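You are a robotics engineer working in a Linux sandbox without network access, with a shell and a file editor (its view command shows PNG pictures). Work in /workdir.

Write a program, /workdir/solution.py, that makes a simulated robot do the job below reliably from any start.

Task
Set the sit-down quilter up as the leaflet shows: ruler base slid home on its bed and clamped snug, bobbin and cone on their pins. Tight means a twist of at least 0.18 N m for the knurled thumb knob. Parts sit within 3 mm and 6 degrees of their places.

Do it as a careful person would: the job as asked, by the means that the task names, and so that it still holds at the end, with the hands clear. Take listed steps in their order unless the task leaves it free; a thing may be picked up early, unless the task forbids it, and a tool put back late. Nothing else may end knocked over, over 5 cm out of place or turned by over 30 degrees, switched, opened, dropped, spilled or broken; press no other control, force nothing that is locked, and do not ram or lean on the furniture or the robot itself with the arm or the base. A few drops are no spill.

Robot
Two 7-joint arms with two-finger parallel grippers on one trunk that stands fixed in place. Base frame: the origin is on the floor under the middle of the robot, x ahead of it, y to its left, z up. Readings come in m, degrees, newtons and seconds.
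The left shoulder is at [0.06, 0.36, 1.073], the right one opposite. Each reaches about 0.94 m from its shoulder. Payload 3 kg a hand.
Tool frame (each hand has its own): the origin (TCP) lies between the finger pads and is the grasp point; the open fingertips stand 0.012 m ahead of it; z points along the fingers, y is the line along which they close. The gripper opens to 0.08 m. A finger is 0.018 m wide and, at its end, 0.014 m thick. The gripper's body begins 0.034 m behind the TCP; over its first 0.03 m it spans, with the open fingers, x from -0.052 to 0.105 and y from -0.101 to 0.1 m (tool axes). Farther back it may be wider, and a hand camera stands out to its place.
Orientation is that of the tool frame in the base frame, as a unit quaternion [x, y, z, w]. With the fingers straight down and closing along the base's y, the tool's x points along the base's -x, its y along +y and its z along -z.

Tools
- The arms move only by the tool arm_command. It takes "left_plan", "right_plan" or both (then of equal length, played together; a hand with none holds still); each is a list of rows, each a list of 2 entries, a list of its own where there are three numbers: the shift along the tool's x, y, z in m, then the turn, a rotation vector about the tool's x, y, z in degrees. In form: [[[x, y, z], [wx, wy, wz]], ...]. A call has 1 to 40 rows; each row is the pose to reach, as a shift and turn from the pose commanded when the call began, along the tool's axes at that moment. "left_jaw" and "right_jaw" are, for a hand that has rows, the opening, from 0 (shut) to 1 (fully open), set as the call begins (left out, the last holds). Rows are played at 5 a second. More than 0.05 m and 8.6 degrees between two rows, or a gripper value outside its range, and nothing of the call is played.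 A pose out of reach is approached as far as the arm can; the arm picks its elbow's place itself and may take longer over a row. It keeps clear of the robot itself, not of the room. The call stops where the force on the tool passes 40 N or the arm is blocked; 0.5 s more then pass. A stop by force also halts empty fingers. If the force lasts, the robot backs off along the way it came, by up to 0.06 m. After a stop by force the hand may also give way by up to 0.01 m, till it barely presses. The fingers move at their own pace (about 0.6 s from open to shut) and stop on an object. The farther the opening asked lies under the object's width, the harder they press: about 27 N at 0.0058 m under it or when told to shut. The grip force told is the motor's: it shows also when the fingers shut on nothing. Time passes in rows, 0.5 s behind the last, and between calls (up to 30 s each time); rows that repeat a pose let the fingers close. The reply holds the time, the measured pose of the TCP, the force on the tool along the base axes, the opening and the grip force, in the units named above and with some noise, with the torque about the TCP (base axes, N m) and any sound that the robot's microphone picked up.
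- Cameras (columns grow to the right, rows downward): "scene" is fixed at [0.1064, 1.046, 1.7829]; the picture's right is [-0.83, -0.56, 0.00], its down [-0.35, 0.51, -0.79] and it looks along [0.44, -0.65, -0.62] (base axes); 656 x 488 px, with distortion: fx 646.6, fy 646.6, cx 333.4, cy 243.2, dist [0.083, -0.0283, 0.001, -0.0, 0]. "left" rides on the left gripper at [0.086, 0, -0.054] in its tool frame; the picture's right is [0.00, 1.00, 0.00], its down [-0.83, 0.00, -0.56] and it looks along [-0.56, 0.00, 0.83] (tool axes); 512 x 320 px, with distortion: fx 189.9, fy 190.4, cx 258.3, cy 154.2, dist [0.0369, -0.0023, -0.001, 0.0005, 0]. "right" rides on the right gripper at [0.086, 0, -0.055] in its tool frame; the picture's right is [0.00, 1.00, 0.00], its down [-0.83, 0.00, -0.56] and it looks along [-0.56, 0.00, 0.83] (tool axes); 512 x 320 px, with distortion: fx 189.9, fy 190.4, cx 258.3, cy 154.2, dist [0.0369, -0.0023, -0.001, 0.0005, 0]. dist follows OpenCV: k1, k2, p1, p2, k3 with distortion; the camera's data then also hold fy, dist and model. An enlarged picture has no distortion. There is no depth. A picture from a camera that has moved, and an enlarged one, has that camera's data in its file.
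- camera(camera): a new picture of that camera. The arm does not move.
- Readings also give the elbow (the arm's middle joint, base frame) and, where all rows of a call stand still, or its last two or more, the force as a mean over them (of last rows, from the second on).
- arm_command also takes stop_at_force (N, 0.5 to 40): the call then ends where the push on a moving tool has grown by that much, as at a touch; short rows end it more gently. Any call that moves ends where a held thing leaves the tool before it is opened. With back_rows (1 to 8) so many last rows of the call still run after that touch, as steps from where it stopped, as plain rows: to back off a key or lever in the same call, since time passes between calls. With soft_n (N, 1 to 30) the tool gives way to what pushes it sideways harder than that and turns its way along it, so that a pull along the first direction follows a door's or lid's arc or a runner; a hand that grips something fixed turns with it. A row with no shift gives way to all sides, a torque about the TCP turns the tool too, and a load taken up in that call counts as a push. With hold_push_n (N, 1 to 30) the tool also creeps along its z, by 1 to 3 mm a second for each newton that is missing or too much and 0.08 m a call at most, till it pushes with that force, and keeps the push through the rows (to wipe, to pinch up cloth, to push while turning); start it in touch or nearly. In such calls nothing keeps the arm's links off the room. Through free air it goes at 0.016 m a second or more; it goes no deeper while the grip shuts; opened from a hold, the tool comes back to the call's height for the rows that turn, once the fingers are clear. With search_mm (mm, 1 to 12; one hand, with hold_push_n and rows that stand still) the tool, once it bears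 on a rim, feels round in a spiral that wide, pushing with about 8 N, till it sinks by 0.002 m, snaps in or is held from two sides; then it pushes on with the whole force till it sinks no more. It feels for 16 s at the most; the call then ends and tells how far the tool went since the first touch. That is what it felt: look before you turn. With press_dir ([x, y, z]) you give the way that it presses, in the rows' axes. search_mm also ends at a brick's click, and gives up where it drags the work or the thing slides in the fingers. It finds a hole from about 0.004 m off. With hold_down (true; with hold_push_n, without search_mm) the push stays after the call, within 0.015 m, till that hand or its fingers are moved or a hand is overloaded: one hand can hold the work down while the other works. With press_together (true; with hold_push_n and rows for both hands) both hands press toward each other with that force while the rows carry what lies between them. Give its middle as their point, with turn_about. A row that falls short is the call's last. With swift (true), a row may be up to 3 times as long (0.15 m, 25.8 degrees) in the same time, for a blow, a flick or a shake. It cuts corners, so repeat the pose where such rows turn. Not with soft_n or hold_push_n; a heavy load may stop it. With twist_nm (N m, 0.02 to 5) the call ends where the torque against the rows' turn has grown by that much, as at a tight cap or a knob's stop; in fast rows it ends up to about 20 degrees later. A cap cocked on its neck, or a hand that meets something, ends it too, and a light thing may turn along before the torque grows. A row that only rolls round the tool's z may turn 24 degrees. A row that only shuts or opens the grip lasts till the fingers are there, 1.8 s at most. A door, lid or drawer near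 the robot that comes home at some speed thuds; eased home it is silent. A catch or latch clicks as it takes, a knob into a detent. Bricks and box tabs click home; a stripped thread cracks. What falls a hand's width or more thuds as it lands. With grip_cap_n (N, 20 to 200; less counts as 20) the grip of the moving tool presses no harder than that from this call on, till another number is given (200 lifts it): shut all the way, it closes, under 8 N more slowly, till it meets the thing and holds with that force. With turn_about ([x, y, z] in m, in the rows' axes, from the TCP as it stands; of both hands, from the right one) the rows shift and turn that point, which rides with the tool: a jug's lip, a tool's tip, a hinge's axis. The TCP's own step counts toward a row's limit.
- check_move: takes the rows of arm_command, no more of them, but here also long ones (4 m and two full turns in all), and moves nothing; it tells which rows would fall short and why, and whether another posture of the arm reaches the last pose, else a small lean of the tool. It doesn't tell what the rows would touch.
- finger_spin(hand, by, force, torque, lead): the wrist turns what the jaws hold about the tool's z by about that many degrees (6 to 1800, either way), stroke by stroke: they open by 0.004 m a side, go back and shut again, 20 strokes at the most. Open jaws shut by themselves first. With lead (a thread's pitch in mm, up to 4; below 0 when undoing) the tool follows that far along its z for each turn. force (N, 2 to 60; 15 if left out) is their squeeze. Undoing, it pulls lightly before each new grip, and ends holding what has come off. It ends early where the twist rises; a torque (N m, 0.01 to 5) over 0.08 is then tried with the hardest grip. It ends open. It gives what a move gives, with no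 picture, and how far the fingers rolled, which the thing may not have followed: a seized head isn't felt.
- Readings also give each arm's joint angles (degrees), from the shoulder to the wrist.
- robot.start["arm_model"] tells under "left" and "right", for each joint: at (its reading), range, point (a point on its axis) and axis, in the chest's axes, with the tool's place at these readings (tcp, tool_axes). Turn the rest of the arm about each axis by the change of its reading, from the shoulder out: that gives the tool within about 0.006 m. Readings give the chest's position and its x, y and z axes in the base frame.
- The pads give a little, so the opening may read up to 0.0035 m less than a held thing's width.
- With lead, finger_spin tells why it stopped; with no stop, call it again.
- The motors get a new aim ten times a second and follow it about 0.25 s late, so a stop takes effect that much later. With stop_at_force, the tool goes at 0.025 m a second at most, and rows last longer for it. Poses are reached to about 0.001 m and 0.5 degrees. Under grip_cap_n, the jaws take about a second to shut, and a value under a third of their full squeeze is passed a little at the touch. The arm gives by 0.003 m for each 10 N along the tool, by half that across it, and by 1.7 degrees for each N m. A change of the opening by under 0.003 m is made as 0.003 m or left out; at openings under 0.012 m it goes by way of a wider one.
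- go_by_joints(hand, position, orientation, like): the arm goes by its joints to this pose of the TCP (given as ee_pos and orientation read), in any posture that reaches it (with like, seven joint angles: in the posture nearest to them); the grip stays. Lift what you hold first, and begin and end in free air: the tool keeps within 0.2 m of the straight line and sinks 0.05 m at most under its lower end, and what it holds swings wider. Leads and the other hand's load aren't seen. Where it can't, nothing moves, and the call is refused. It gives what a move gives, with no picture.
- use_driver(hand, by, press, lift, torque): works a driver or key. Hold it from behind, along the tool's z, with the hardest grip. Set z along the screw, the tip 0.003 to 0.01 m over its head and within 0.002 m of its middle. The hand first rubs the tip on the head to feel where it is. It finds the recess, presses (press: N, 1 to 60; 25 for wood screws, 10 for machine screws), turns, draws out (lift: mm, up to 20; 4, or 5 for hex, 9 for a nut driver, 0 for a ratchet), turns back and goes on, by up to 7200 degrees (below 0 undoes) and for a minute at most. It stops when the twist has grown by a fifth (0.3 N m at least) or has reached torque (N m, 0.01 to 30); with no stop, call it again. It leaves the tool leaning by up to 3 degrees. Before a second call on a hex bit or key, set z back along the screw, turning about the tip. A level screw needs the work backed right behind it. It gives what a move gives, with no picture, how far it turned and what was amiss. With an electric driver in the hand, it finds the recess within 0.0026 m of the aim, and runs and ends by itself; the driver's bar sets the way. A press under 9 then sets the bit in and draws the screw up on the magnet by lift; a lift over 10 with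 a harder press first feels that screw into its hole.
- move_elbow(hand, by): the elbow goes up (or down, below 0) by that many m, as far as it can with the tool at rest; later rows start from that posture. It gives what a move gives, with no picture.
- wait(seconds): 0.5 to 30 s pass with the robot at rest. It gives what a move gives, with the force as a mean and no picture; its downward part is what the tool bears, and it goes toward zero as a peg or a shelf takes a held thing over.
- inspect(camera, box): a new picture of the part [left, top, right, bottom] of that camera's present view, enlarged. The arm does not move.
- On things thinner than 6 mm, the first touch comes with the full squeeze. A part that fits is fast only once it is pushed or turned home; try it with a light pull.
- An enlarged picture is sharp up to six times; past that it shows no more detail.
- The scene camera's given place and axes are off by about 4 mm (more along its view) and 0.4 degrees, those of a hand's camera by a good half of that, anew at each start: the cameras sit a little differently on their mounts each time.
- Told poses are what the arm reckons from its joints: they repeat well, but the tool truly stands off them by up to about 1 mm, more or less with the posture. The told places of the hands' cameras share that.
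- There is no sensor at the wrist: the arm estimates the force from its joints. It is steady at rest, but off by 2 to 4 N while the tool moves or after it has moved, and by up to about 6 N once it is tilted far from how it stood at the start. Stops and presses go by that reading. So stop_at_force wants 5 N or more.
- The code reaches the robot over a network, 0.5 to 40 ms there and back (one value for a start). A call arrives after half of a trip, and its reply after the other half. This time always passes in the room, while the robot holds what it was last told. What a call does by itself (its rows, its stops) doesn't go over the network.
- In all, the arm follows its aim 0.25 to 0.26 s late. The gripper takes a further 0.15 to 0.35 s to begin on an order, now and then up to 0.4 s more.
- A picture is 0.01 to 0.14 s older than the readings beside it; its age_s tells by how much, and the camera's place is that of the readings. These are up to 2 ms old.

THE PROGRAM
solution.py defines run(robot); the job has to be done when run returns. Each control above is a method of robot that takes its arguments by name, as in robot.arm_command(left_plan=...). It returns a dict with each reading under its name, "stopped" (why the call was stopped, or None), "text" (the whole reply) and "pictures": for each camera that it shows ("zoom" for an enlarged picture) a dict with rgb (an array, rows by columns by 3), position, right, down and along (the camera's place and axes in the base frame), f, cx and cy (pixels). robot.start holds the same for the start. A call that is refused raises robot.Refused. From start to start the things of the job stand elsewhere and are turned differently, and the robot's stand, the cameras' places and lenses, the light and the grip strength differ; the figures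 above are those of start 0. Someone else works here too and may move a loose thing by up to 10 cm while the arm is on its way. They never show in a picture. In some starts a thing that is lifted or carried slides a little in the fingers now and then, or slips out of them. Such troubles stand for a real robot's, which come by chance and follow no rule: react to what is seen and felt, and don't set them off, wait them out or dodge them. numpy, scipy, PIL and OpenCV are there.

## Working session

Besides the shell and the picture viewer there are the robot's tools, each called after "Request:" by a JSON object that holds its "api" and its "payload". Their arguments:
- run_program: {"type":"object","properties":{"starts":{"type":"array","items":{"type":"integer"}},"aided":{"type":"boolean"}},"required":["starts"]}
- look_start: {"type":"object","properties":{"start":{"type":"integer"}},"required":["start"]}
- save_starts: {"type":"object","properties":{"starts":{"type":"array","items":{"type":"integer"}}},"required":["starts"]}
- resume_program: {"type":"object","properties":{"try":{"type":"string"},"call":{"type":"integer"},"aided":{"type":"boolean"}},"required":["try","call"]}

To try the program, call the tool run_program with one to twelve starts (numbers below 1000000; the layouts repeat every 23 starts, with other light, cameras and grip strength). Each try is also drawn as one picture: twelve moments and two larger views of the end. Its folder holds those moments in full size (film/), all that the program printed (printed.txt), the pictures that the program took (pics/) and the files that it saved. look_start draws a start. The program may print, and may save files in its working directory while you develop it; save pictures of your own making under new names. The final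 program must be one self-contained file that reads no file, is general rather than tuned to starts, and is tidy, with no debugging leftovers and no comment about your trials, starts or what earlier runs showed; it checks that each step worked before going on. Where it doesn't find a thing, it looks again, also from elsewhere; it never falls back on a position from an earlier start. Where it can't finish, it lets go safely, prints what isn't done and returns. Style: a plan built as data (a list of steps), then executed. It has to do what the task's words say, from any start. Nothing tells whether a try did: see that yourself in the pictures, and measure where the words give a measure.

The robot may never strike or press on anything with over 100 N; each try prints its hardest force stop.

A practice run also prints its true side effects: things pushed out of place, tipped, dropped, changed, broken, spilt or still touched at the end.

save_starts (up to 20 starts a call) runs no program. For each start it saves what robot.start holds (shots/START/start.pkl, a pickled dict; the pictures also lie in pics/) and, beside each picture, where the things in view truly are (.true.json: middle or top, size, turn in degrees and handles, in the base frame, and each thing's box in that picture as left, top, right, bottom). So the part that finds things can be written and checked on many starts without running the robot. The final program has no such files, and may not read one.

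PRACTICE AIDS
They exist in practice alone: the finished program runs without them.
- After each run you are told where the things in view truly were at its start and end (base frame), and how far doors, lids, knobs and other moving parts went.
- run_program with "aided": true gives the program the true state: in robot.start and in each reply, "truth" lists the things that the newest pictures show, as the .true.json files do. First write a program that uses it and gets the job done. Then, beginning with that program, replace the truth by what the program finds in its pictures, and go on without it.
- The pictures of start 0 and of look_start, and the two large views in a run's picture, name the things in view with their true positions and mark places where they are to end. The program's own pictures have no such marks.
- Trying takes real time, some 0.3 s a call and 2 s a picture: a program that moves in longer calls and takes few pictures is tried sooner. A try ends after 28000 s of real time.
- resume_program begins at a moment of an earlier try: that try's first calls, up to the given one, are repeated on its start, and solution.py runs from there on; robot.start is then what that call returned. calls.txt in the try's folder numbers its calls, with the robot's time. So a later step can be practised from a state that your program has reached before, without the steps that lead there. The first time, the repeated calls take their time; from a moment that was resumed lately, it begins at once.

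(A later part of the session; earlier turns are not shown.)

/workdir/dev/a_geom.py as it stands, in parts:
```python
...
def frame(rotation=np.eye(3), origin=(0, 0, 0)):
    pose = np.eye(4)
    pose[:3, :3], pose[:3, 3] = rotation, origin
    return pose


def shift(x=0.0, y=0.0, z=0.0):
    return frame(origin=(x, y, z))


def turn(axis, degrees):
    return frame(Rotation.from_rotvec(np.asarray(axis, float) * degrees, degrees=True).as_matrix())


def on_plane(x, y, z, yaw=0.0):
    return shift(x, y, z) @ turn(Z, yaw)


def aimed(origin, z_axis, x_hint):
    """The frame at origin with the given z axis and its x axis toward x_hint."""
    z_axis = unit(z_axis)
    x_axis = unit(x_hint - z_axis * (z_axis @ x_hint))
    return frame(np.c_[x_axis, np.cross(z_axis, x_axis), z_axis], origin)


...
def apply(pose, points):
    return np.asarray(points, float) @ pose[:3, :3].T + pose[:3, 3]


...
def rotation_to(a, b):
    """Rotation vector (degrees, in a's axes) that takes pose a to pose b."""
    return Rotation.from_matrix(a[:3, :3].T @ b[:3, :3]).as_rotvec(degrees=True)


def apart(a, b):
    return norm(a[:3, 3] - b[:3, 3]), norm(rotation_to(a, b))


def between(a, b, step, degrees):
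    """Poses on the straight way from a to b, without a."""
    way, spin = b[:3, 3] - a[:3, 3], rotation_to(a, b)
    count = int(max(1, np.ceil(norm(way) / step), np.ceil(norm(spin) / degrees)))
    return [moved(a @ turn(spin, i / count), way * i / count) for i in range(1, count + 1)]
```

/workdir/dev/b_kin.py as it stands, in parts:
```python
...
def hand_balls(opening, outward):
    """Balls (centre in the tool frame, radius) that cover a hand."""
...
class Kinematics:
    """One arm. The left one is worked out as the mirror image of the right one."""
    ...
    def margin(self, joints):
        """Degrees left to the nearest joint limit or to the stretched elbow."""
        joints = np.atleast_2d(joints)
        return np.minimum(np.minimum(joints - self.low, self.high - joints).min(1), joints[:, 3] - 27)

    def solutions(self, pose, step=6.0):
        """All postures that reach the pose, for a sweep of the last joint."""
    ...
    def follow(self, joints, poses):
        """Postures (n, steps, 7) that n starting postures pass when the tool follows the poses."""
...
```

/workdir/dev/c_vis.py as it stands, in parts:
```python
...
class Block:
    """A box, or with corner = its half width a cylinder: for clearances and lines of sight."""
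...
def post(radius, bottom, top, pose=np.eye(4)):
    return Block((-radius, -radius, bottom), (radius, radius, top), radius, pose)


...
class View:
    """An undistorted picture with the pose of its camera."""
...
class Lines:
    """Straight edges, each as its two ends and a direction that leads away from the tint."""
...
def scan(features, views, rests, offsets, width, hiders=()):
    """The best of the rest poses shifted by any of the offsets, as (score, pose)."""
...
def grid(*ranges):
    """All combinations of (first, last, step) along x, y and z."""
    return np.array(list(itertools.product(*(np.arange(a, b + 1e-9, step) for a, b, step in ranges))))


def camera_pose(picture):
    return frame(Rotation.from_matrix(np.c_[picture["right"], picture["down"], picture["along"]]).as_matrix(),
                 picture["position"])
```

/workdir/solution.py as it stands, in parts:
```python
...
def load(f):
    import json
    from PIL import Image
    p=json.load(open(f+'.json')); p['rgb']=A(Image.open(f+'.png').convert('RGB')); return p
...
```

```bash
cd /workdir/dev; cat > d_model.py <<'E'


# ---------------------------------------------------------------- what the things look like

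TABLE = 0.74

# The machine: origin on the table under the middle of the bed's free end, x to the back, y off that end.
BED_TOP, BED_HALF = 0.142, 0.038
BOBBIN_PIN, CONE_PIN = vec(-0.15, -0.272, 0.032), vec(-0.15, -0.36, 0.022)
MACHINE_BLOCKS = [
    Block((-0.056, -0.405, 0), (0.056, -0.094, 0.02)),
    Block((-0.203, -0.405, 0), (-0.056, -0.237, 0.018)),
    Block((-BED_HALF, -0.28, 0.09), (BED_HALF, 0, BED_TOP + 0.005)),
    Block((-0.046, -0.375, 0), (0.046, -0.272, 0.275)),
    Block((-0.033, -0.39, 0.235), (0.033, -0.09, 0.32)),
    Block((-0.036, -0.1, 0.21), (0.036, -0.025, 0.32)),
    Block((-0.05, -0.15, 0.26), (0, -0.115, 0.3)),
    Block((-0.012, -0.075, 0.15), (0.012, -0.05, 0.21)),
    post(0.01, -0.014, 0.018, shift(*BOBBIN_PIN)),
    post(0.007, 0, 0.07, shift(*CONE_PIN)),
]
E
cat > e_move.py <<'E'


# ---------------------------------------------------------------- moving

NOMINAL_MOUNT = aimed((0.0856, 0, -0.0546), vec(-0.5621, 0, 0.8271), Y)
PADS = Lines([line for s in (-1, 1) for line in (
    [(0.0088, s * 0.04884, -0.005), (0.0088, s * 0.04884, 0.005), (0, s, 0)],
    [(0.006, s * 0.04734, -0.0068), (-0.008, s * 0.04734, -0.0068), (0, s, 0)],
    [(0.0078, s * 0.0405, 0.0094), (0.0078, s * 0.047, 0.0094), (0, 0, 1)],
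    [(-0.0088, s * 0.0415, -0.00612), (-0.0088, s * 0.047, -0.00612), (0, 0, -1)])], dark)
WIDE_OPEN = 0.08


class Trouble(Exception):
    """A step did not work out."""


class Room:
    """The blocks that the arms must keep clear of, by the name of their thing."""

    def __init__(self):
        self.things = {"stand": [Block((-0.3, -0.6, 0), (0.21, 0.6, TABLE))]
                       + [post(0.09, TABLE, 0.9, shift(0.05, y)) for y in (-0.36, 0.36)],
                       "table": [Block((0.45, -2, TABLE - 0.04), (1.3, 2, TABLE))]}

    def blocks(self, skip=()):
        return [block for name, blocks in self.things.items() if name not in skip for block in blocks]

    def clearance(self, centres, radii, skip=()):
        """The least distance of balls (..., k, 3) from the things."""
        least = np.full(centres.shape[:-2], 1.0)
        low, high = (end(centres.reshape(-1, 3), 0) for end in (np.min, np.max))
        for block in self.blocks(skip):
            if block.distance((low + high) / 2) - norm(high - low) / 2 < 0.15:
                least = np.minimum(least, (block.distance(centres) - radii).min(-1))
        return least


class Hand:
    """One arm with its gripper and camera."""

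    def __init__(self, robot, side, room, readings):
        self.robot, self.side, self.room, self.readings = robot, side, room, readings
        self.kin = Kinematics(robot.start, side)
        self.lens = robot.start["pictures"][side]
        self.mount, self.tool_error = NOMINAL_MOUNT, np.eye(4)
        self.aim = self.pose
        self.load = np.zeros((0, 4))
        self.other = None
        self.random = np.random.default_rng(0)

    # Readings

    def read(self, name):
        return np.array(self.readings[f"{self.side}_{name}"], float)

    @property
    def pose(self):
        told = frame(Rotation.from_quat(self.read("orientation")).as_matrix(), self.read("ee_pos"))
        return told @ self.tool_error

    @property
    def joints(self):
        return self.read("joint angles")

    @property
    def gap(self):
        return float(self.read("finger_gap"))

    def call(self, control, **arguments):
        try:
            reply = getattr(self.robot, control)(**arguments)
        except self.robot.Refused as refusal:
            raise Trouble(f"{control} was refused: {refusal}") from refusal
        self.readings.update(reply)
        return reply

    # Looking

    def look(self, point, radius):
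        """An enlarged view of the surroundings of a point."""
        local = apply(inv(self.pose @ self.mount), point)
        middle = self.lens["f"] * local[:2] / max(local[2], 0.02) + (self.lens["cx"], self.lens["cy"])
        size = vec(*self.lens["rgb"].shape[1::-1])
        half = np.clip(self.lens["f"] * radius / max(local[2], 0.02) / size[1], 1 / 12, 0.499) * size
        middle = np.clip(middle, half, size - 1 - half)
        box = [int(round(edge)) for edge in np.r_[middle - half, middle + half]]
        picture = self.call("inspect", camera=self.side, box=box)["pictures"]["zoom"]
        tool = camera_pose(picture) @ inv(NOMINAL_MOUNT)
        view = View(picture, tool @ self.mount, [block.at(tool) for block in self.finger_blocks()])
        view.tool = tool
        return view

    def finger_blocks(self):
        y = self.gap / 2
        return [Block((-0.05, -0.102, -0.1), (0.021, 0.102, -0.033))] + [
            Block((-wide, s * (y + inner), back), (wide, s * (y + outer), front))
            for s in (-1, 1) for wide, inner, outer, back, front in
            ((0.0098, -0.001, 0.0155, -0.008, 0.0115), (0.0112, 0.005, 0.027, -0.035, -0.006))]

    def calibrate(self):
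        """Finds how the camera sits on its mount, from the open fingers' pads."""
        views = [self.look(apply(self.pose, (0, s * 0.046, 0.001)), 0.018) for s in (-1, 1)]
        tool = views[0].tool
        _, seen = scan([PADS], views, [tool], grid(*[(-0.0078, 0.0078, 0.0006)] * 3), 0.0005)
        about_camera = Lines([[*apply(inv(NOMINAL_MOUNT), line[:2]), line[2] @ NOMINAL_MOUNT[:3, :3]]
                              for line in PADS.lines], dark)
        for view in views:
            view.hiders = []
        seen, share = fit([about_camera], seen @ NOMINAL_MOUNT, views, vec(0.002, 0.002, 0.002, 0.1, 0.1, 0.1), 0.0008)
        if share > 0.6:
            self.mount = NOMINAL_MOUNT @ inv(seen) @ tool @ NOMINAL_MOUNT
        return share > 0.6

    # Straight moves

    def send(self, poses, opening=None, **options):
        """Plays poses as rows; tells why the call was stopped, if it was."""
        start = self.aim @ inv(self.tool_error)
        goals = [pose @ inv(self.tool_error) for pose in poses]
        options[f"{self.side}_plan"] = [[apply(inv(start), goal[:3, 3]).tolist(), rotation_to(start, goal).tolist()]
                                        for goal in goals]
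        if opening is not None:
            options[f"{self.side}_jaw"] = float(np.clip(opening / WIDE_OPEN, 0, 1))
        stopped = self.call("arm_command", **options)["stopped"]
        distance, degrees = apart(self.pose, poses[-1])
        followed = not stopped and distance < 0.004 and degrees < 2 and not {"hold_push_n", "soft_n"} & set(options)
        self.aim = poses[-1] if followed else self.pose
        return stopped

    def slide(self, *goals, step=0.03, degrees=7.0, rest=2, opening=None, **options):
        """Goes straight through the goals; tells why it stopped short, if it did."""
        poses = [pose for a, b in zip((self.aim,) + goals, goals) for pose in between(a, b, step, degrees)]
        poses += poses[-1:] * rest
        for first in range(0, len(poses), 40):
            stopped = self.send(poses[first:first + 40], opening if first == 0 else None, **options)
            if stopped:
                return stopped
        return None

    def go(self, *goals, **options):
        """Goes straight through free air to the last goal."""
        stopped = self.slide(*goals, **options)
        if stopped or apart(self.pose, goals[-1])[0] > 0.006:
            raise Trouble(f"the {self.side} hand did not get through ({stopped or 'out of reach'})")

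    def settle(self, goal):
        """Takes out what is left between the tool and the goal."""
        for _ in range(2):
            distance, degrees = apart(self.pose, goal)
            if distance > 0.0003 or degrees > 0.25:
                self.aim = self.pose
                self.go(goal, step=0.005, degrees=2)

    def fingers(self, opening):
        self.send([self.aim] * 5, opening)

    # Planning

    def hand_room(self, poses, opening, skip=()):
        balls = hand_balls(opening, self.kin.outward)
        poses = np.asarray(poses)
        centres = np.einsum("...ij,kj->...ki", poses[..., :3, :3], balls[:, :3]) + poses[..., None, :3, 3]
        return self.room.clearance(centres, balls[:, 3], skip)

    def body(self, joints):
        """Balls of the arm and a few round the hand, as centres and radii."""
        tool = self.kin.tool(joints)
        rough = np.array([(0, -0.06, -0.06, 0.06), (0, 0.06, -0.06, 0.06), (0.07, 0, -0.06, 0.04), (0, 0, -0.13, 0.06)])
        centres = np.einsum("nij,kj->nki", tool[:, :3, :3], rough[:, :3]) + tool[:, None, :3, 3]
        return np.concatenate([self.kin.balls(joints), centres], 1), np.r_[ARM_BALLS[:, 4], rough[:, 3]]

    def arm_room(self, joints, with_other=True):
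        """The clearance of the links from the room, of the hand from its shoulder, and between the arms."""
        centres, radii = self.body(joints)
        least = self.room.clearance(centres[:, 3:len(ARM_BALLS)], radii[3:len(ARM_BALLS)])
        own = norm(centres[:, 9:, None] - np.concatenate(
            [centres[:, :2], np.tile(self.kin.shoulder[:3, 3], (len(centres), 1, 1))], 1)[:, None], axis=-1)
        least = np.minimum(least, (own - radii[9:, None] - 0.09).min((1, 2)))
        if with_other:
            others, other_radii = self.other.body(self.other.joints)
            gaps = norm(centres[:, :, None] - others[0], axis=-1) - radii[:, None] - other_radii
            least = np.minimum(least, gaps.min((1, 2)) - 0.03)
        return least

    def rate(self, starts, path, with_other=False):
        """How well (1 is ample, 0 is not at all) the path can be followed from each starting posture."""
        poses = [path[0]] + [pose for a, b in zip(path, path[1:]) for pose in between(a, b, 0.03, 8)]
        passed = self.kin.follow(starts, poses)
        flat = passed.reshape(-1, 7)
        good = np.minimum(self.kin.margin(flat) / 15, self.arm_room(flat, with_other) / 0.03)
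        good = good.reshape(passed.shape[:2]).min(1)
        jump = np.abs(np.diff(passed, axis=1, prepend=passed[:, :1])).max((1, 2))
        missed = norm(self.kin.tool(passed[:, -1])[:, :3, 3] - path[-1][:3, 3], axis=1) > 0.002
        return np.where(missed, -1, np.minimum(np.minimum(good, 2 - jump / 15), 1))

    def posture_for(self, path):
        """The best starting posture for a path, as (rating, joints)."""
        starts = self.kin.solutions(path[0], 4.0)
        if len(starts):
            starts = starts[self.arm_room(starts, False) > 0]
        if not len(starts):
            return -1.0, None
        rating = self.rate(starts, path)
        best = np.argmax(rating - norm(starts - self.joints, axis=1) / 1200)
        return rating[best], starts[best]

    def free(self, a, b, needed):
        """Whether the straight way in joint space keeps the needed clearance."""
        joints = np.linspace(a, b, int(np.abs(b - a).max() / 3) + 2)
        return self.transit_room(joints).min() >= needed

    def transit_room(self, joints):
        tool = self.kin.tool(joints)
        least = np.minimum(self.arm_room(joints), self.hand_room(tool, self.gap))
        if len(self.load):
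            centres = np.einsum("nij,kj->nki", tool[:, :3, :3], self.load[:, :3]) + tool[:, None, :3, 3]
            least = np.minimum(least, self.room.clearance(centres, self.load[:, 3]))
        return least

    def route(self, goal):
        """Postures that lead clear of everything to the goal posture (two trees grown toward each other)."""
        start = self.joints
        needed = min(0.035, 0.85 * self.transit_room(np.array([start, goal])).min() - 0.002)
        if self.free(start, goal, needed):
            return [start, goal]
        trees = [[[start]], [[goal]]]
        for turn_number in range(1500):
            spread = 25 + turn_number / 4
            target = np.clip(start + self.random.random() * (goal - start) + spread * self.random.normal(size=7),
                             self.kin.low + 8, self.kin.high - 8)
            grown, facing = trees[turn_number % 2], trees[1 - turn_number % 2]
            branch = min(grown, key=lambda way: norm(way[-1] - target))
            target = branch[-1] + (target - branch[-1]) * min(1, 45 / norm(target - branch[-1]))
            if not self.free(branch[-1], target, needed):
                continue
            grown.append(branch + [target])
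            meeting = min(facing, key=lambda way: norm(way[-1] - target))
            if self.free(target, meeting[-1], needed):
                way = (grown[-1] + meeting[::-1])[::1 if turn_number % 2 == 0 else -1]
                short = [way.pop(0)]
                while way:
                    last = next((i for i in range(len(way) - 1, 0, -1) if self.free(short[-1], way[i], needed)), 0)
                    short.append(way[last])
                    way = way[last + 1:]
                return short
        raise Trouble(f"the {self.side} arm finds no clear way")

    def swing(self, goal):
        """Goes by the joints to a posture, in hops that are short enough to keep to the checked way."""
        way = self.route(goal)
        for a, b in zip(way, way[1:]):
            for joints in np.linspace(a, b, int(np.abs(b - a).max() / 40) + 2)[1:]:
                pose = self.kin.tool(joints)[0]
                stopped = self.call("go_by_joints", hand=self.side, position=pose[:3, 3].tolist(),
                                    orientation=Rotation.from_matrix(pose[:3, :3]).as_quat().tolist(),
                                    like=joints.tolist())["stopped"]
                self.aim = self.pose
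                if stopped:
                    raise Trouble(f"the {self.side} arm was stopped on its way ({stopped})")

    def travel(self, path, opening=None):
        """Brings the tool to the start of a path, in a posture that can follow all of it."""
        rating, posture = self.posture_for(path)
        if rating <= 0:
            raise Trouble(f"the {self.side} arm cannot reach")
        way = between(self.pose, path[0], 0.02, 6)
        passed = self.kin.follow(self.joints, way)[0]
        room = self.transit_room(np.vstack([self.joints, passed]))
        direct = (room.min() >= min(0.03, 0.85 * min(room[0], room[-1]) - 0.002)
                  and self.rate(self.joints, [self.pose, path[0]], True)[0] > min(0.3, self.rate(self.joints, [self.pose], True)[0] - 0.05)
                  and self.rate(passed[-1], path)[0] >= min(0.7, rating - 0.1))
        if not direct:
            self.swing(posture)
        self.go(path[0], opening=opening)
E
cat > e6.py <<'E'
def mk(robot):
    room=Room(); rd=dict(robot.start); L=Hand(robot,'left',room,rd); R=Hand(robot,'right',room,rd); L.other=R; R.other=L
    return room,L,R
def viewpose(point,az,el,dist,roll=0):
    d=turn(Z,az)[:3,:3]@vec(np.cos(np.radians(el)),0,-np.sin(np.radians(el)))
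    return aimed(point-dist*d,d,turn(Z,az)[:3,:3]@Y)@turn(Z,roll)@inv(NOMINAL_MOUNT)
def run(robot):
    room,L,R=mk(robot)
    M=on_plane(0.8305,0.207,TABLE,-0.4)
    room.things['machine']=[b.at(M) for b in MACHINE_BLOCKS]
    room.things['leaflet']=[Block((0.95,0.1,TABLE),(1.3,0.6,1.05))]
    room.things['x']=[Block((0.66,0.36,TABLE),(0.87,0.62,0.83)),post(0.03,TABLE,0.84,shift(0.682,-0.239)),post(0.02,TABLE,0.8,shift(0.704,0.149))]
    print(L.calibrate(),R.calibrate(),L.mount,R.mount)
    c=vec(0.649,0.255,0.761)
    R.travel([aimed((0.42,-0.42,1.15),-Z,-X)])
    for az,el,roll in [(0,56,0),(60,56,0),(120,56,0),(180,56,0),(-60,56,0),(0,85,0),(0,35,0),(0,60,180),(30,75,120),(-40,40,0)]:
        try: L.travel([viewpose(c,az,el,0.2,roll)]); L.look(c,0.05); print('pose',L.pose.tolist())
        except Trouble as e: print(e)
    for c,r,az,el,d,roll in [((0,-0.05,0.14),0.06,0,35,0.25,0),((0,-0.05,0.14),0.06,-45,35,0.25,0),((0,-0.05,0.14),0.06,-80,30,0.25,0),((0,-0.1,0.16),0.2,-70,25,0.35,0),((0,-0.1,0.16),0.2,0,20,0.35,0),((0,-0.15,0.2),0.2,0,60,0.35,0)]:
        c=apply(M,c)
        try: L.travel([viewpose(c,az,el,d,roll)]); L.look(c,r)
        except Trouble as e: print(e)
    L.travel([aimed((0.42,0.45,1.15),-Z,-X)])
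    for c,r,az,el,d,roll in [((0,-0.32,0.15),0.2,70,40,0.35,0),((0,-0.32,0.15),0.2,0,25,0.35,0),((-0.13,-0.32,0.02),0.11,0,80,0.25,0),((-0.13,-0.32,0.02),0.11,60,50,0.25,0),((-0.13,-0.32,0.02),0.11,-60,50,0.25,0),((-0.15,-0.44,0.05),0.07,20,20,0.22,0)]:
        c=apply(M,c)
        try: R.travel([viewpose(c,az,el,d,roll)]); R.look(c,r)
        except Trouble as e: print(e)
E
cat > mk.sh <<'E'
#!/bin/bash
cd /workdir/dev; cat [a-z]_*.py "$@" logrob.py > ../solution.py; python3 -m py_compile ../solution.py
E
chmod +x mk.sh; ./mk.sh e6.py
```

```text
(no output)
```

Request:
{"api": "run_program", "payload": {"starts": [0], "aided": true}}

```text
start 0: the program ran to its end; ended at 94 s after 70 calls; force stops 0; side effects: none; picture: runs/008_start0/film.png
truly, at the start (base frame, m): slotted ruler base middle [0.759, 0.491, 0.783], turned 82.0 degrees; clamp jaw middle [0.649, 0.255, 0.761], turned -62.0 degrees; thrust washer middle [0.68, 0.195, 0.758], turned -62.0 degrees; brass bobbin middle [0.618, 0.018, 0.745], turned -83.0 degrees; quilting thread cone middle [0.682, -0.239, 0.79], turned 164.0 degrees; knurled thumb knob middle [0.704, 0.149, 0.772], turned -62.0 degrees
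truly, at the end (base frame, m): slotted ruler base middle [0.759, 0.491, 0.783], turned 82.0 degrees; clamp jaw middle [0.649, 0.255, 0.761], turned -62.0 degrees; thrust washer middle [0.68, 0.195, 0.758], turned -62.0 degrees; brass bobbin middle [0.618, 0.018, 0.745], turned -83.0 degrees; quilting thread cone middle [0.682, -0.239, 0.79], turned 164.0 degrees; knurled thumb knob middle [0.704, 0.149, 0.772], turned -62.0 degrees; black plug middle [0.658, -0.458, 0.747], turned 90.0 degrees; black lead middle [0.758, -0.5, 0.743]
cpu 2 [69] arm r3 t94 [0.579,-0.2686,0.8708] F[1.96,-0.48,-0.14] M[-0.15,0.32,0.19] g0.0801/0.0 q[107,-53,-109,138,-118,27,67]
```

```bash
cd /workdir; d=$(ls -d runs/*/ | tail -1); grep -v '^pose' $d/trace.txt | cut -c1-170 | head -70
```

```text
True True [[ 0.0002 -0.8271 -0.5621  0.0842]
 [ 1.      0.0003  0.      0.0013]
 [ 0.0001 -0.5621  0.8271 -0.053 ]
 [ 0.      0.      0.      1.    ]] [[-0.0005 -0.827  -0.5621  0.0848]
 [ 1.     -0.0009  0.0005  0.0021]
 [-0.0009 -0.5621  0.827  -0.0554]
 [ 0.      0.      0.      1.    ]]
[5] arm r12 t4 [0.4199,-0.4204,1.15] F[0.4,0.24,-1.84] M[-0.03,0.05,0.0] g0.0801/0.0 q[6,-36,-12,140,-7,75,-2]  
[6] arm l13 t7 [0.6228,0.2551,0.8718] F[0.84,-0.18,-0.5] M[-0.04,0.06,0.09] g0.0801/0.0 q[4,21,6,123,-4,36,13]  
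[8] arm l11 t10 [0.636,0.2327,0.8715] F[0.45,0.24,-0.48] M[-0.17,0.15,0.09] g0.0801/0.1 q[16,23,-3,119,2,38,71]  
[10] go_ l0 t11 [0.6253,0.2586,0.8184] F[0.1,0.1,0.5] M[-0.01,0.03,0.19] g0.0801/0.2 q[41,35,-32,114,27,47,86]  
[11] go_ l0 t13 [0.6628,0.2318,0.8718] F[-0.4,1.3,-1.9] M[-0.16,-0.04,0.18] g0.0801/0.0 q[66,48,-61,109,52,56,100]  
[12] arm l3 t14 [0.6616,0.2321,0.872] F[-0.6,0.09,-1.55] M[-0.04,0.0,0.17] g0.0801/0.0 q[67,48,-61,110,52,55,100]  
[14] go_ l0 t16 [0.6727,0.2521,0.8724] F[0.5,1.3,0.4] M[-0.13,0.12,0.1] g0.0801/0.0 q[59,44,-54,109,46,51,61]  
[15] go_ l0 t17 [0.6866,0.2699,0.8804] F[0.6,0.6,-0.4] M[-0.08,0.12,0.2] g0.0801/0.0 q[52,39,-47,109,38,47,23]  
[16] go_ l0 t19 [0.7023,0.2859,0.8972] F[-0.6,-1.3,-0.5] M[0.05,0.13,0.21] g0.0801/0.0 q[45,35,-41,108,32,44,-17]  
[17] go_ l0 t20 [0.7209,0.3011,0.9226] F[1.2,0.1,-0.7] M[-0.03,-0.08,0.14] g0.0801/0.0 q[38,31,-35,107,26,40,-56]  
[18] go_ l0 t22 [0.7403,0.3155,0.9566] F[1.3,0.3,-0.4] M[-0.2,0.02,0.13] g0.0801/0.1 q[34,28,-33,107,23,37,-97]  
[19] go_ l0 t24 [0.758,0.3319,1.0] F[1.1,-0.6,-0.7] M[-0.03,-0.05,0.08] g0.0801/0.2 q[26,24,-25,106,15,33,-136]  
[20] go_ l0 t25 [0.675,0.2551,0.8718] F[0.3,1.0,0.2] M[-0.05,-0.02,0.24] g0.0801/0.0 q[18,28,-9,111,7,41,-175]  
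[21] arm l3 t26 [0.6752,0.2551,0.8724] F[0.25,0.69,0.0] M[-0.05,-0.03,0.19] g0.0801/0.0 q[18,28,-9,111,6,41,-175]  
[23] arm l20 t31 [0.6361,0.2782,0.872] F[0.81,0.21,-0.14] M[0.08,0.15,0.29] g0.0801/0.0 q[39,26,-31,120,20,40,-66]  
[25] arm l12 t34 [0.6799,0.2548,0.871] F[-0.07,1.04,-1.72] M[0.11,0.14,0.25] g0.0801/0.0 q[32,52,-35,76,27,91,-6]  
[27] arm l10 t36 [0.585,0.2554,0.8555] F[1.14,-1.3,-0.24] M[0.17,0.06,0.04] g0.0801/0.0 q[50,22,-31,139,45,4,-22]  
[29] go_ l0 t38 [0.5318,0.0436,0.837] F[0.7,0.4,-1.5] M[-0.06,0.15,0.13] g0.0801/0.0 q[59,26,-23,128,23,22,8]  
[30] go_ l0 t40 [0.5182,0.1041,0.8167] F[0.5,0.7,-0.9] M[-0.04,-0.03,0.1] g0.0801/0.0 q[50,24,-18,131,-16,28,6]  
[31] go_ l0 t41 [0.5161,0.1723,0.809] F[-0.5,-0.9,-0.7] M[0.03,-0.07,-0.02] g0.0801/0.1 q[43,22,-16,135,-52,32,3]  
[32] go_ l0 t43 [0.5296,0.2294,0.8129] F[0.8,-1.4,-1.1] M[-0.04,-0.04,0.32] g0.0801/0.1 q[37,21,-13,138,-88,38,1]  
[33] go_ l0 t44 [0.5503,0.2589,0.8236] F[0.7,-0.2,-2.5] M[0.05,-0.28,0.09] g0.0801/0.1 q[30,20,-10,142,-125,43,-1]  
[34] go_ l0 t46 [0.5611,0.2553,0.833] F[1.2,-0.3,-1.8] M[-0.31,-0.28,0.01] g0.0801/0.1 q[25,19,-9,145,-162,47,-3]  
[35] arm l3 t47 [0.5611,0.2551,0.8341] F[0.6,-0.73,-2.17] M[-0.28,-0.35,0.0] g0.0801/0.1 q[25,18,-9,145,-162,47,-3]  
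[37] arm l15 t50 [0.625,0.2013,0.8592] F[0.67,0.59,-0.65] M[0.02,0.21,0.13] g0.0801/0.0 q[25,31,1,111,-51,61,-25]  
[39] arm l13 t54 [0.6056,0.2909,0.8606] F[0.06,0.9,0.11] M[-0.05,0.12,0.15] g0.0801/0.1 q[-17,19,24,136,8,13,-44]  
[41] arm l10 t56 [0.7242,0.157,1.0041] F[1.39,0.22,-1.29] M[-0.13,0.03,0.17] g0.0801/0.1 q[17,20,1,107,-12,32,27]  
[43] go_ l0 t58 [0.6914,0.2342,1.2181] F[1.0,-0.7,-0.6] M[-0.02,0.19,0.1] g0.0801/0.1 q[16,4,0,99,-25,61,1]  
[44] go_ l0 t59 [0.7279,0.2178,1.1016] F[0.9,0.2,0.2] M[-0.14,0.12,0.18] g0.0801/0.1 q[8,14,6,100,-8,50,-21]  
[45] go_ l0 t60 [0.7561,0.2317,1.0032] F[0.7,-0.6,-1.0] M[0.05,-0.04,0.06] g0.0801/0.1 q[-6,25,17,101,9,38,-43]  
[46] arm l3 t61 [0.755,0.2312,1.0023] F[1.15,0.4,-1.42] M[-0.06,-0.02,-0.06] g0.0801/0.1 q[-6,25,17,102,9,38,-43]  
[48] arm l8 t63 [0.8097,0.2708,0.9926] F[1.04,0.78,-0.53] M[0.05,0.03,0.04] g0.0801/0.1 q[-16,42,25,76,10,59,-82]  
[50] arm l5 t65 [0.7556,0.3096,1.0441] F[0.38,0.49,-1.04] M[-0.12,-0.08,0.13] g0.0801/0.1 q[-26,26,29,96,22,52,-84]  
[52] go_ l0 t66 [0.6643,0.1404,1.2273] F[0.3,0.5,-0.9] M[-0.03,-0.06,0.06] g0.0801/0.1 q[-46,-8,61,113,40,38,-47]  
[53] go_ l0 t68 [0.6018,0.1076,1.0249] F[1.6,-0.7,0.5] M[0.03,0.02,0.2] g0.0801/0.1 q[-68,-42,96,131,59,22,-10]  
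[54] arm l3 t69 [0.6028,0.1061,1.0262] F[1.01,0.49,-0.15] M[-0.16,-0.14,0.07] g0.0801/0.0 q[-68,-42,95,130,58,23,-10]  
the left arm cannot reach
[56] arm l16 t73 [0.4208,0.4491,1.1522] F[0.87,0.79,-0.72] M[0.13,0.24,0.1] g0.0801/0.0 q[-57,-42,34,138,22,80,-35]  
[57] arm r15 t76 [0.7697,-0.2739,1.0852] F[0.69,0.06,-0.14] M[-0.08,0.14,0.08] g0.0801/0.0 q[13,27,-12,82,22,67,-75]  
[59] arm r13 t80 [0.6123,-0.1137,1.0349] F[2.42,0.09,-1.22] M[-0.12,0.16,0.09] g0.0801/0.1 q[44,3,-20,130,-31,21,51]  
the right arm cannot reach
[61] arm r12 t83 [0.6627,-0.1727,0.906] F[0.57,-0.38,0.12] M[0.08,0.12,0.07] g0.0801/0.0 q[22,24,-6,112,11,40,-51]  
[63] arm r20 t87 [0.6633,-0.0515,0.9059] F[0.92,-0.32,-1.05] M[-0.21,0.01,-0.04] g0.0801/0.0 q[54,37,-30,96,15,52,80]  
[65] go_ r0 t89 [0.6986,-0.1691,1.1147] F[1.8,0.4,-1.5] M[-0.26,0.08,-0.06] g0.0801/0.1 q[68,15,-50,107,-18,45,77]  
[66] go_ r0 t90 [0.6946,-0.2996,1.1792] F[2.4,0.6,-1.2] M[-0.34,0.3,-0.07] g0.0801/0.1 q[84,-8,-73,117,-54,39,76]  
[67] go_ r0 t92 [0.6748,-0.3526,1.0678] F[2.3,-0.8,-0.7] M[-0.18,0.27,0.09] g0.0801/0.0 q[94,-28,-91,127,-84,30,71]  
[68] go_ r0 t93 [0.5779,-0.2672,0.8711] F[2.2,-0.6,-0.5] M[-0.01,0.17,0.33] g0.0801/0.1 q[107,-53,-109,138,-118,27,67]  
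[69] arm r3 t94 [0.579,-0.2686,0.8708] F[1.96,-0.48,-0.14] M[-0.15,0.32,0.19] g0.0801/0.0 q[107,-53,-109,138,-118,27,67]  
```

```bash
cd /workdir; ls dev runs; wc -l dev/*.py; cat dev/mk.sh; cat dev/a_geom.py dev/b_kin.py
```

```text
dev:
a_geom.py
b_kin.py
c_vis.py
d_model.py
devlib.py
e1.py
e2.py
e3.py
e4.py
e5.py
e6.py
e_move.py
lib0.py
logrob.py
mk.sh
mont.py
t1.py
t2.py
t3.py
t4.py
t5.py
t6.py

runs:
001_start0
003_start0
004_start0
005_start0
006_start0
007_start0
007_start1
007_start10
007_start11
007_start2
007_start3
007_start4
007_start5
007_start6
007_start7
007_start8
007_start9
008_start0
   84 dev/a_geom.py
  126 dev/b_kin.py
  291 dev/c_vis.py
   21 dev/d_model.py
   27 dev/devlib.py
   11 dev/e1.py
   15 dev/e2.py
   14 dev/e3.py
   20 dev/e4.py
    8 dev/e5.py
   27 dev/e6.py
  275 dev/e_move.py
   78 dev/lib0.py
   33 dev/logrob.py
   14 dev/mont.py
   20 dev/t1.py
   20 dev/t2.py
   14 dev/t3.py
    8 dev/t4.py
   46 dev/t5.py
   17 dev/t6.py
 1169 total
#!/bin/bash
cd /workdir/dev; cat [a-z]_*.py "$@" logrob.py > ../solution.py; python3 -m py_compile ../solution.py
"""Set up the sit-down quilter: ruler base, clamp jaw, washer, knob, bobbin, cone."""
import itertools

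import cv2
import numpy as np
from scipy import ndimage
from scipy.spatial.transform import Rotation

# ---------------------------------------------------------------- geometry

X, Y, Z = np.eye(3)
inv = np.linalg.inv
norm = np.linalg.norm


def vec(*values):
    return np.array(values, float)


def unit(v):
    v = np.asarray(v, float)
    return v / norm(v, axis=-1, keepdims=True)


def frame(rotation=np.eye(3), origin=(0, 0, 0)):
    pose = np.eye(4)
    pose[:3, :3], pose[:3, 3] = rotation, origin
    return pose


def shift(x=0.0, y=0.0, z=0.0):
    return frame(origin=(x, y, z))


def turn(axis, degrees):
    return frame(Rotation.from_rotvec(np.asarray(axis, float) * degrees, degrees=True).as_matrix())


def on_plane(x, y, z, yaw=0.0):
    return shift(x, y, z) @ turn(Z, yaw)


def aimed(origin, z_axis, x_hint):
    """The frame at origin with the given z axis and its x axis toward x_hint."""
    z_axis = unit(z_axis)
    x_axis = unit(x_hint - z_axis * (z_axis @ x_hint))
    return frame(np.c_[x_axis, np.cross(z_axis, x_axis), z_axis], origin)


def moved(pose, by):
    """The pose shifted along the base axes."""
    return frame(pose[:3, :3], pose[:3, 3] + by)


def apply(pose, points):
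    return np.asarray(points, float) @ pose[:3, :3].T + pose[:3, 3]


def yaw_of(pose):
    return np.degrees(np.arctan2(pose[1, 0], pose[0, 0]))


def wrap(degrees):
    return (degrees + 180.0) % 360.0 - 180.0


def angle_between(a, b):
    return np.degrees(np.arccos(np.clip(unit(a) @ unit(b), -1, 1)))


def rotation_to(a, b):
    """Rotation vector (degrees, in a's axes) that takes pose a to pose b."""
    return Rotation.from_matrix(a[:3, :3].T @ b[:3, :3]).as_rotvec(degrees=True)


def apart(a, b):
    return norm(a[:3, 3] - b[:3, 3]), norm(rotation_to(a, b))


def between(a, b, step, degrees):
    """Poses on the straight way from a to b, without a."""
    way, spin = b[:3, 3] - a[:3, 3], rotation_to(a, b)
    count = int(max(1, np.ceil(norm(way) / step), np.ceil(norm(spin) / degrees)))
    return [moved(a @ turn(spin, i / count), way * i / count) for i in range(1, count + 1)]


# ---------------------------------------------------------------- arm model

UPPER_ARM, ELBOW_OFFSET, FOREARM, WRIST_OFFSET, WRIST_TO_TCP = 0.316, 0.0825, 0.384, 0.088, 0.207
LINKS = [(0, 0, 0), (0, 0, -90), (0, UPPER_ARM, 90), (ELBOW_OFFSET, 0, 90),
         (-ELBOW_OFFSET, FOREARM, -90), (0, 0, 90), (WRIST_OFFSET, WRIST_TO_TCP, 90)]
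LINK_FRAMES = [turn(X, twist) @ shift(a, 0, d) for a, d, twist in LINKS]
JOINT_SIGN = vec(1, 1, 1, -1, 1, -1, 1)
JOINT_ZERO = vec(0, 0, 0, 0, 0, 180, 180)
# Balls that cover the links: link, centre in its frame, radius.
ARM_BALLS = np.array(
    [(1, 0, -0.12, 0, 0.062), (1, 0, -0.18, 0, 0.06), (2, 0, 0, -0.08, 0.06),
     (2, 0.08, 0.05, 0, 0.06), (3, 0, 0, 0.055, 0.06), (3, -0.08, 0.07, 0, 0.06),
     (4, 0, 0, -0.24, 0.058), (4, 0, 0.04, -0.18, 0.052), (4, 0, 0.08, -0.13, 0.036),
     (4, 0, 0.09, -0.08, 0.036), (4, 0, 0.082, 0, 0.052), (4, 0, 0.04, 0, 0.054),
     (5, 0, 0, 0.005, 0.052), (5, 0.045, 0, 0, 0.05), (5, 0.088, 0.04, 0, 0.048),
     (5, 0.088, 0, 0, 0.048), (5, 0.088, -0.035, 0, 0.046)])


def hand_balls(opening, outward):
    """Balls (centre in the tool frame, radius) that cover a hand."""
    balls = [(0, y, z, r) for y in np.linspace(-0.082, 0.082, 11)
             for z, r in ((-0.053, 0.021), (-0.069, 0.021), (-0.085, 0.021))]
    balls += [(0, 0, -0.115, 0.034), (0, 0, -0.14, 0.045), (0, outward * 0.045, -0.125, 0.03),
              (0, outward * 0.07, -0.12, 0.022), (0, -outward * 0.06, -0.11, 0.012),
              (0, -outward * 0.09, -0.11, 0.012)]
    balls += [(-0.04, y, z, 0.0135) for y in (-0.006, 0.006) for z in (-0.052, -0.072)]
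    balls += [(0.0905, 0, -0.061, 0.021), (0.065, 0, -0.075, 0.011), (0.048, 0, -0.084, 0.011),
              (0.03, 0, -0.093, 0.011)]
    for side in (-1, 1):
        y = opening / 2
        balls += [(x, side * (y + 0.007), z, 0.0068) for x in (-0.003, 0.003) for z in (0.0052, -0.003)]
        balls += [(0, side * (y + 0.012), -0.015, 0.009), (0, side * (y + 0.016), -0.028, 0.011)]
    return np.array(balls)


class Kinematics:
    """One arm. The left one is worked out as the mirror image of the right one."""

    def __init__(self, start, side):
        model = start["arm_model"][side]
        self.outward = 1 if side == "left" else -1
        self.mirror = np.diag([1.0, -self.outward, 1.0, 1.0])
        chest = frame(np.transpose(start["chest axes"]), start["chest position"])
        self.shoulder = chest @ shift(*model["point"][0])
        self.low, self.high = np.array(model["range"]).T

    def frames(self, joints):
        """Link frames (n, 7, 4, 4), unmirrored and from the shoulder, for joint readings (n, 7)."""
        angles = np.radians(np.atleast_2d(joints) * JOINT_SIGN + JOINT_ZERO)
        spin = np.tile(np.eye(4), angles.shape + (1, 1))
        spin[..., 0, 0] = spin[..., 1, 1] = np.cos(angles)
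        spin[..., 1, 0] = np.sin(angles)
        spin[..., 0, 1] = -spin[..., 1, 0]
        chain = itertools.accumulate((LINK_FRAMES[i] @ spin[:, i] for i in range(7)), np.matmul)
        return np.stack(list(chain), 1)

    def tool(self, joints):
        return self.shoulder @ self.mirror @ self.frames(joints)[:, 6] @ self.mirror

    def local(self, pose):
        return self.mirror @ inv(self.shoulder) @ pose @ self.mirror

    def balls(self, joints):
        """Centres (n, k, 3) of the arm's balls in the base frame."""
        links = (self.shoulder @ self.mirror @ self.frames(joints))[:, ARM_BALLS[:, 0].astype(int)]
        return np.einsum("nkij,kj->nki", links[..., :3, :3], ARM_BALLS[:, 1:4]) + links[..., :3, 3]

    def margin(self, joints):
        """Degrees left to the nearest joint limit or to the stretched elbow."""
        joints = np.atleast_2d(joints)
        return np.minimum(np.minimum(joints - self.low, self.high - joints).min(1), joints[:, 3] - 27)

    def solutions(self, pose, step=6.0):
        """All postures that reach the pose, for a sweep of the last joint."""
        goal = self.local(pose)
        last = np.arange(self.low[6] + step / 2, self.high[6], step)
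        angle = np.radians(last + JOINT_ZERO[6])[:, None]
        x6 = np.cos(angle) * goal[:3, 0] - np.sin(angle) * goal[:3, 1]
        z6 = np.cross(x6, -goal[:3, 2])
        wrist = goal[:3, 3] - WRIST_TO_TCP * goal[:3, 2] - WRIST_OFFSET * x6
        reach, line = norm(wrist, axis=1), unit(wrist)
        upper, lower = np.hypot(UPPER_ARM, ELBOW_OFFSET), np.hypot(FOREARM, ELBOW_OFFSET)
        flat = line - z6 * np.sum(line * z6, 1)[:, None]
        found = []
        with np.errstate(invalid="ignore"):
            at_elbow = np.arccos((upper ** 2 + lower ** 2 - reach ** 2) / (2 * upper * lower))
            bend = np.pi - at_elbow + np.arctan(ELBOW_OFFSET / UPPER_ARM) + np.arctan(ELBOW_OFFSET / FOREARM)
            lean = (np.arccos((lower ** 2 + reach ** 2 - upper ** 2) / (2 * lower * reach))
                    + np.arctan(ELBOW_OFFSET / FOREARM))
            swing = np.arccos(np.cos(lean) / norm(flat, axis=1))[:, None]
            for way, back in itertools.product((1, -1), (1, -1)):
                z5 = np.cos(swing) * unit(flat) + way * np.sin(swing) * np.cross(z6, unit(flat))
                y3 = unit(np.cross(line, z5))
                z3 = np.cos(bend)[:, None] * z5 - np.sin(bend)[:, None] * np.cross(y3, z5)
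                q1 = np.arctan2(back * z3[:, 1], back * z3[:, 0])
                y1 = np.c_[-np.sin(q1), np.cos(q1), 0 * q1]
                raw = np.c_[q1, back * np.arccos(z3[:, 2]), signed(y1, y3, z3), -bend,
                            signed(y3, -z6, z5), signed(np.cross(z5, z6), x6, z6), angle]
                joints = (np.degrees(raw) - JOINT_ZERO) * JOINT_SIGN
                found.append((joints - self.low) % 360 + self.low)
            found = np.vstack(found)
            return found[self.margin(found) > 0]

    def follow(self, joints, poses):
        """Postures (n, steps, 7) that n starting postures pass when the tool follows the poses."""
        joints = np.array(np.atleast_2d(joints), float)
        passed = []
        for pose in poses:
            goal = self.local(pose)
            for _ in range(3):
                links = self.frames(joints)
                axes, tip = links[:, :, :3, 2], links[:, 6]
                slide = np.cross(axes, tip[:, None, :3, 3] - links[:, :, :3, 3])
                jacobian = np.concatenate([slide, 0.3 * axes], 2) * JOINT_SIGN[:, None]
                spin = 0.5 * np.cross(tip[:, :3, :3], goal[:3, :3], axis=-2).sum(-1)
                error = np.c_[goal[:3, 3] - tip[:, :3, 3], 0.3 * spin]
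                square = jacobian.transpose(0, 2, 1) @ jacobian + 1e-4 * np.eye(6)
                joints += np.degrees(jacobian @ np.linalg.solve(square, error[..., None]))[..., 0]
            passed.append(joints.copy())
        return np.stack(passed, 1)


def signed(a, b, axis):
    return np.arctan2(np.sum(np.cross(a, b) * axis, -1), np.sum(a * b, -1))
```

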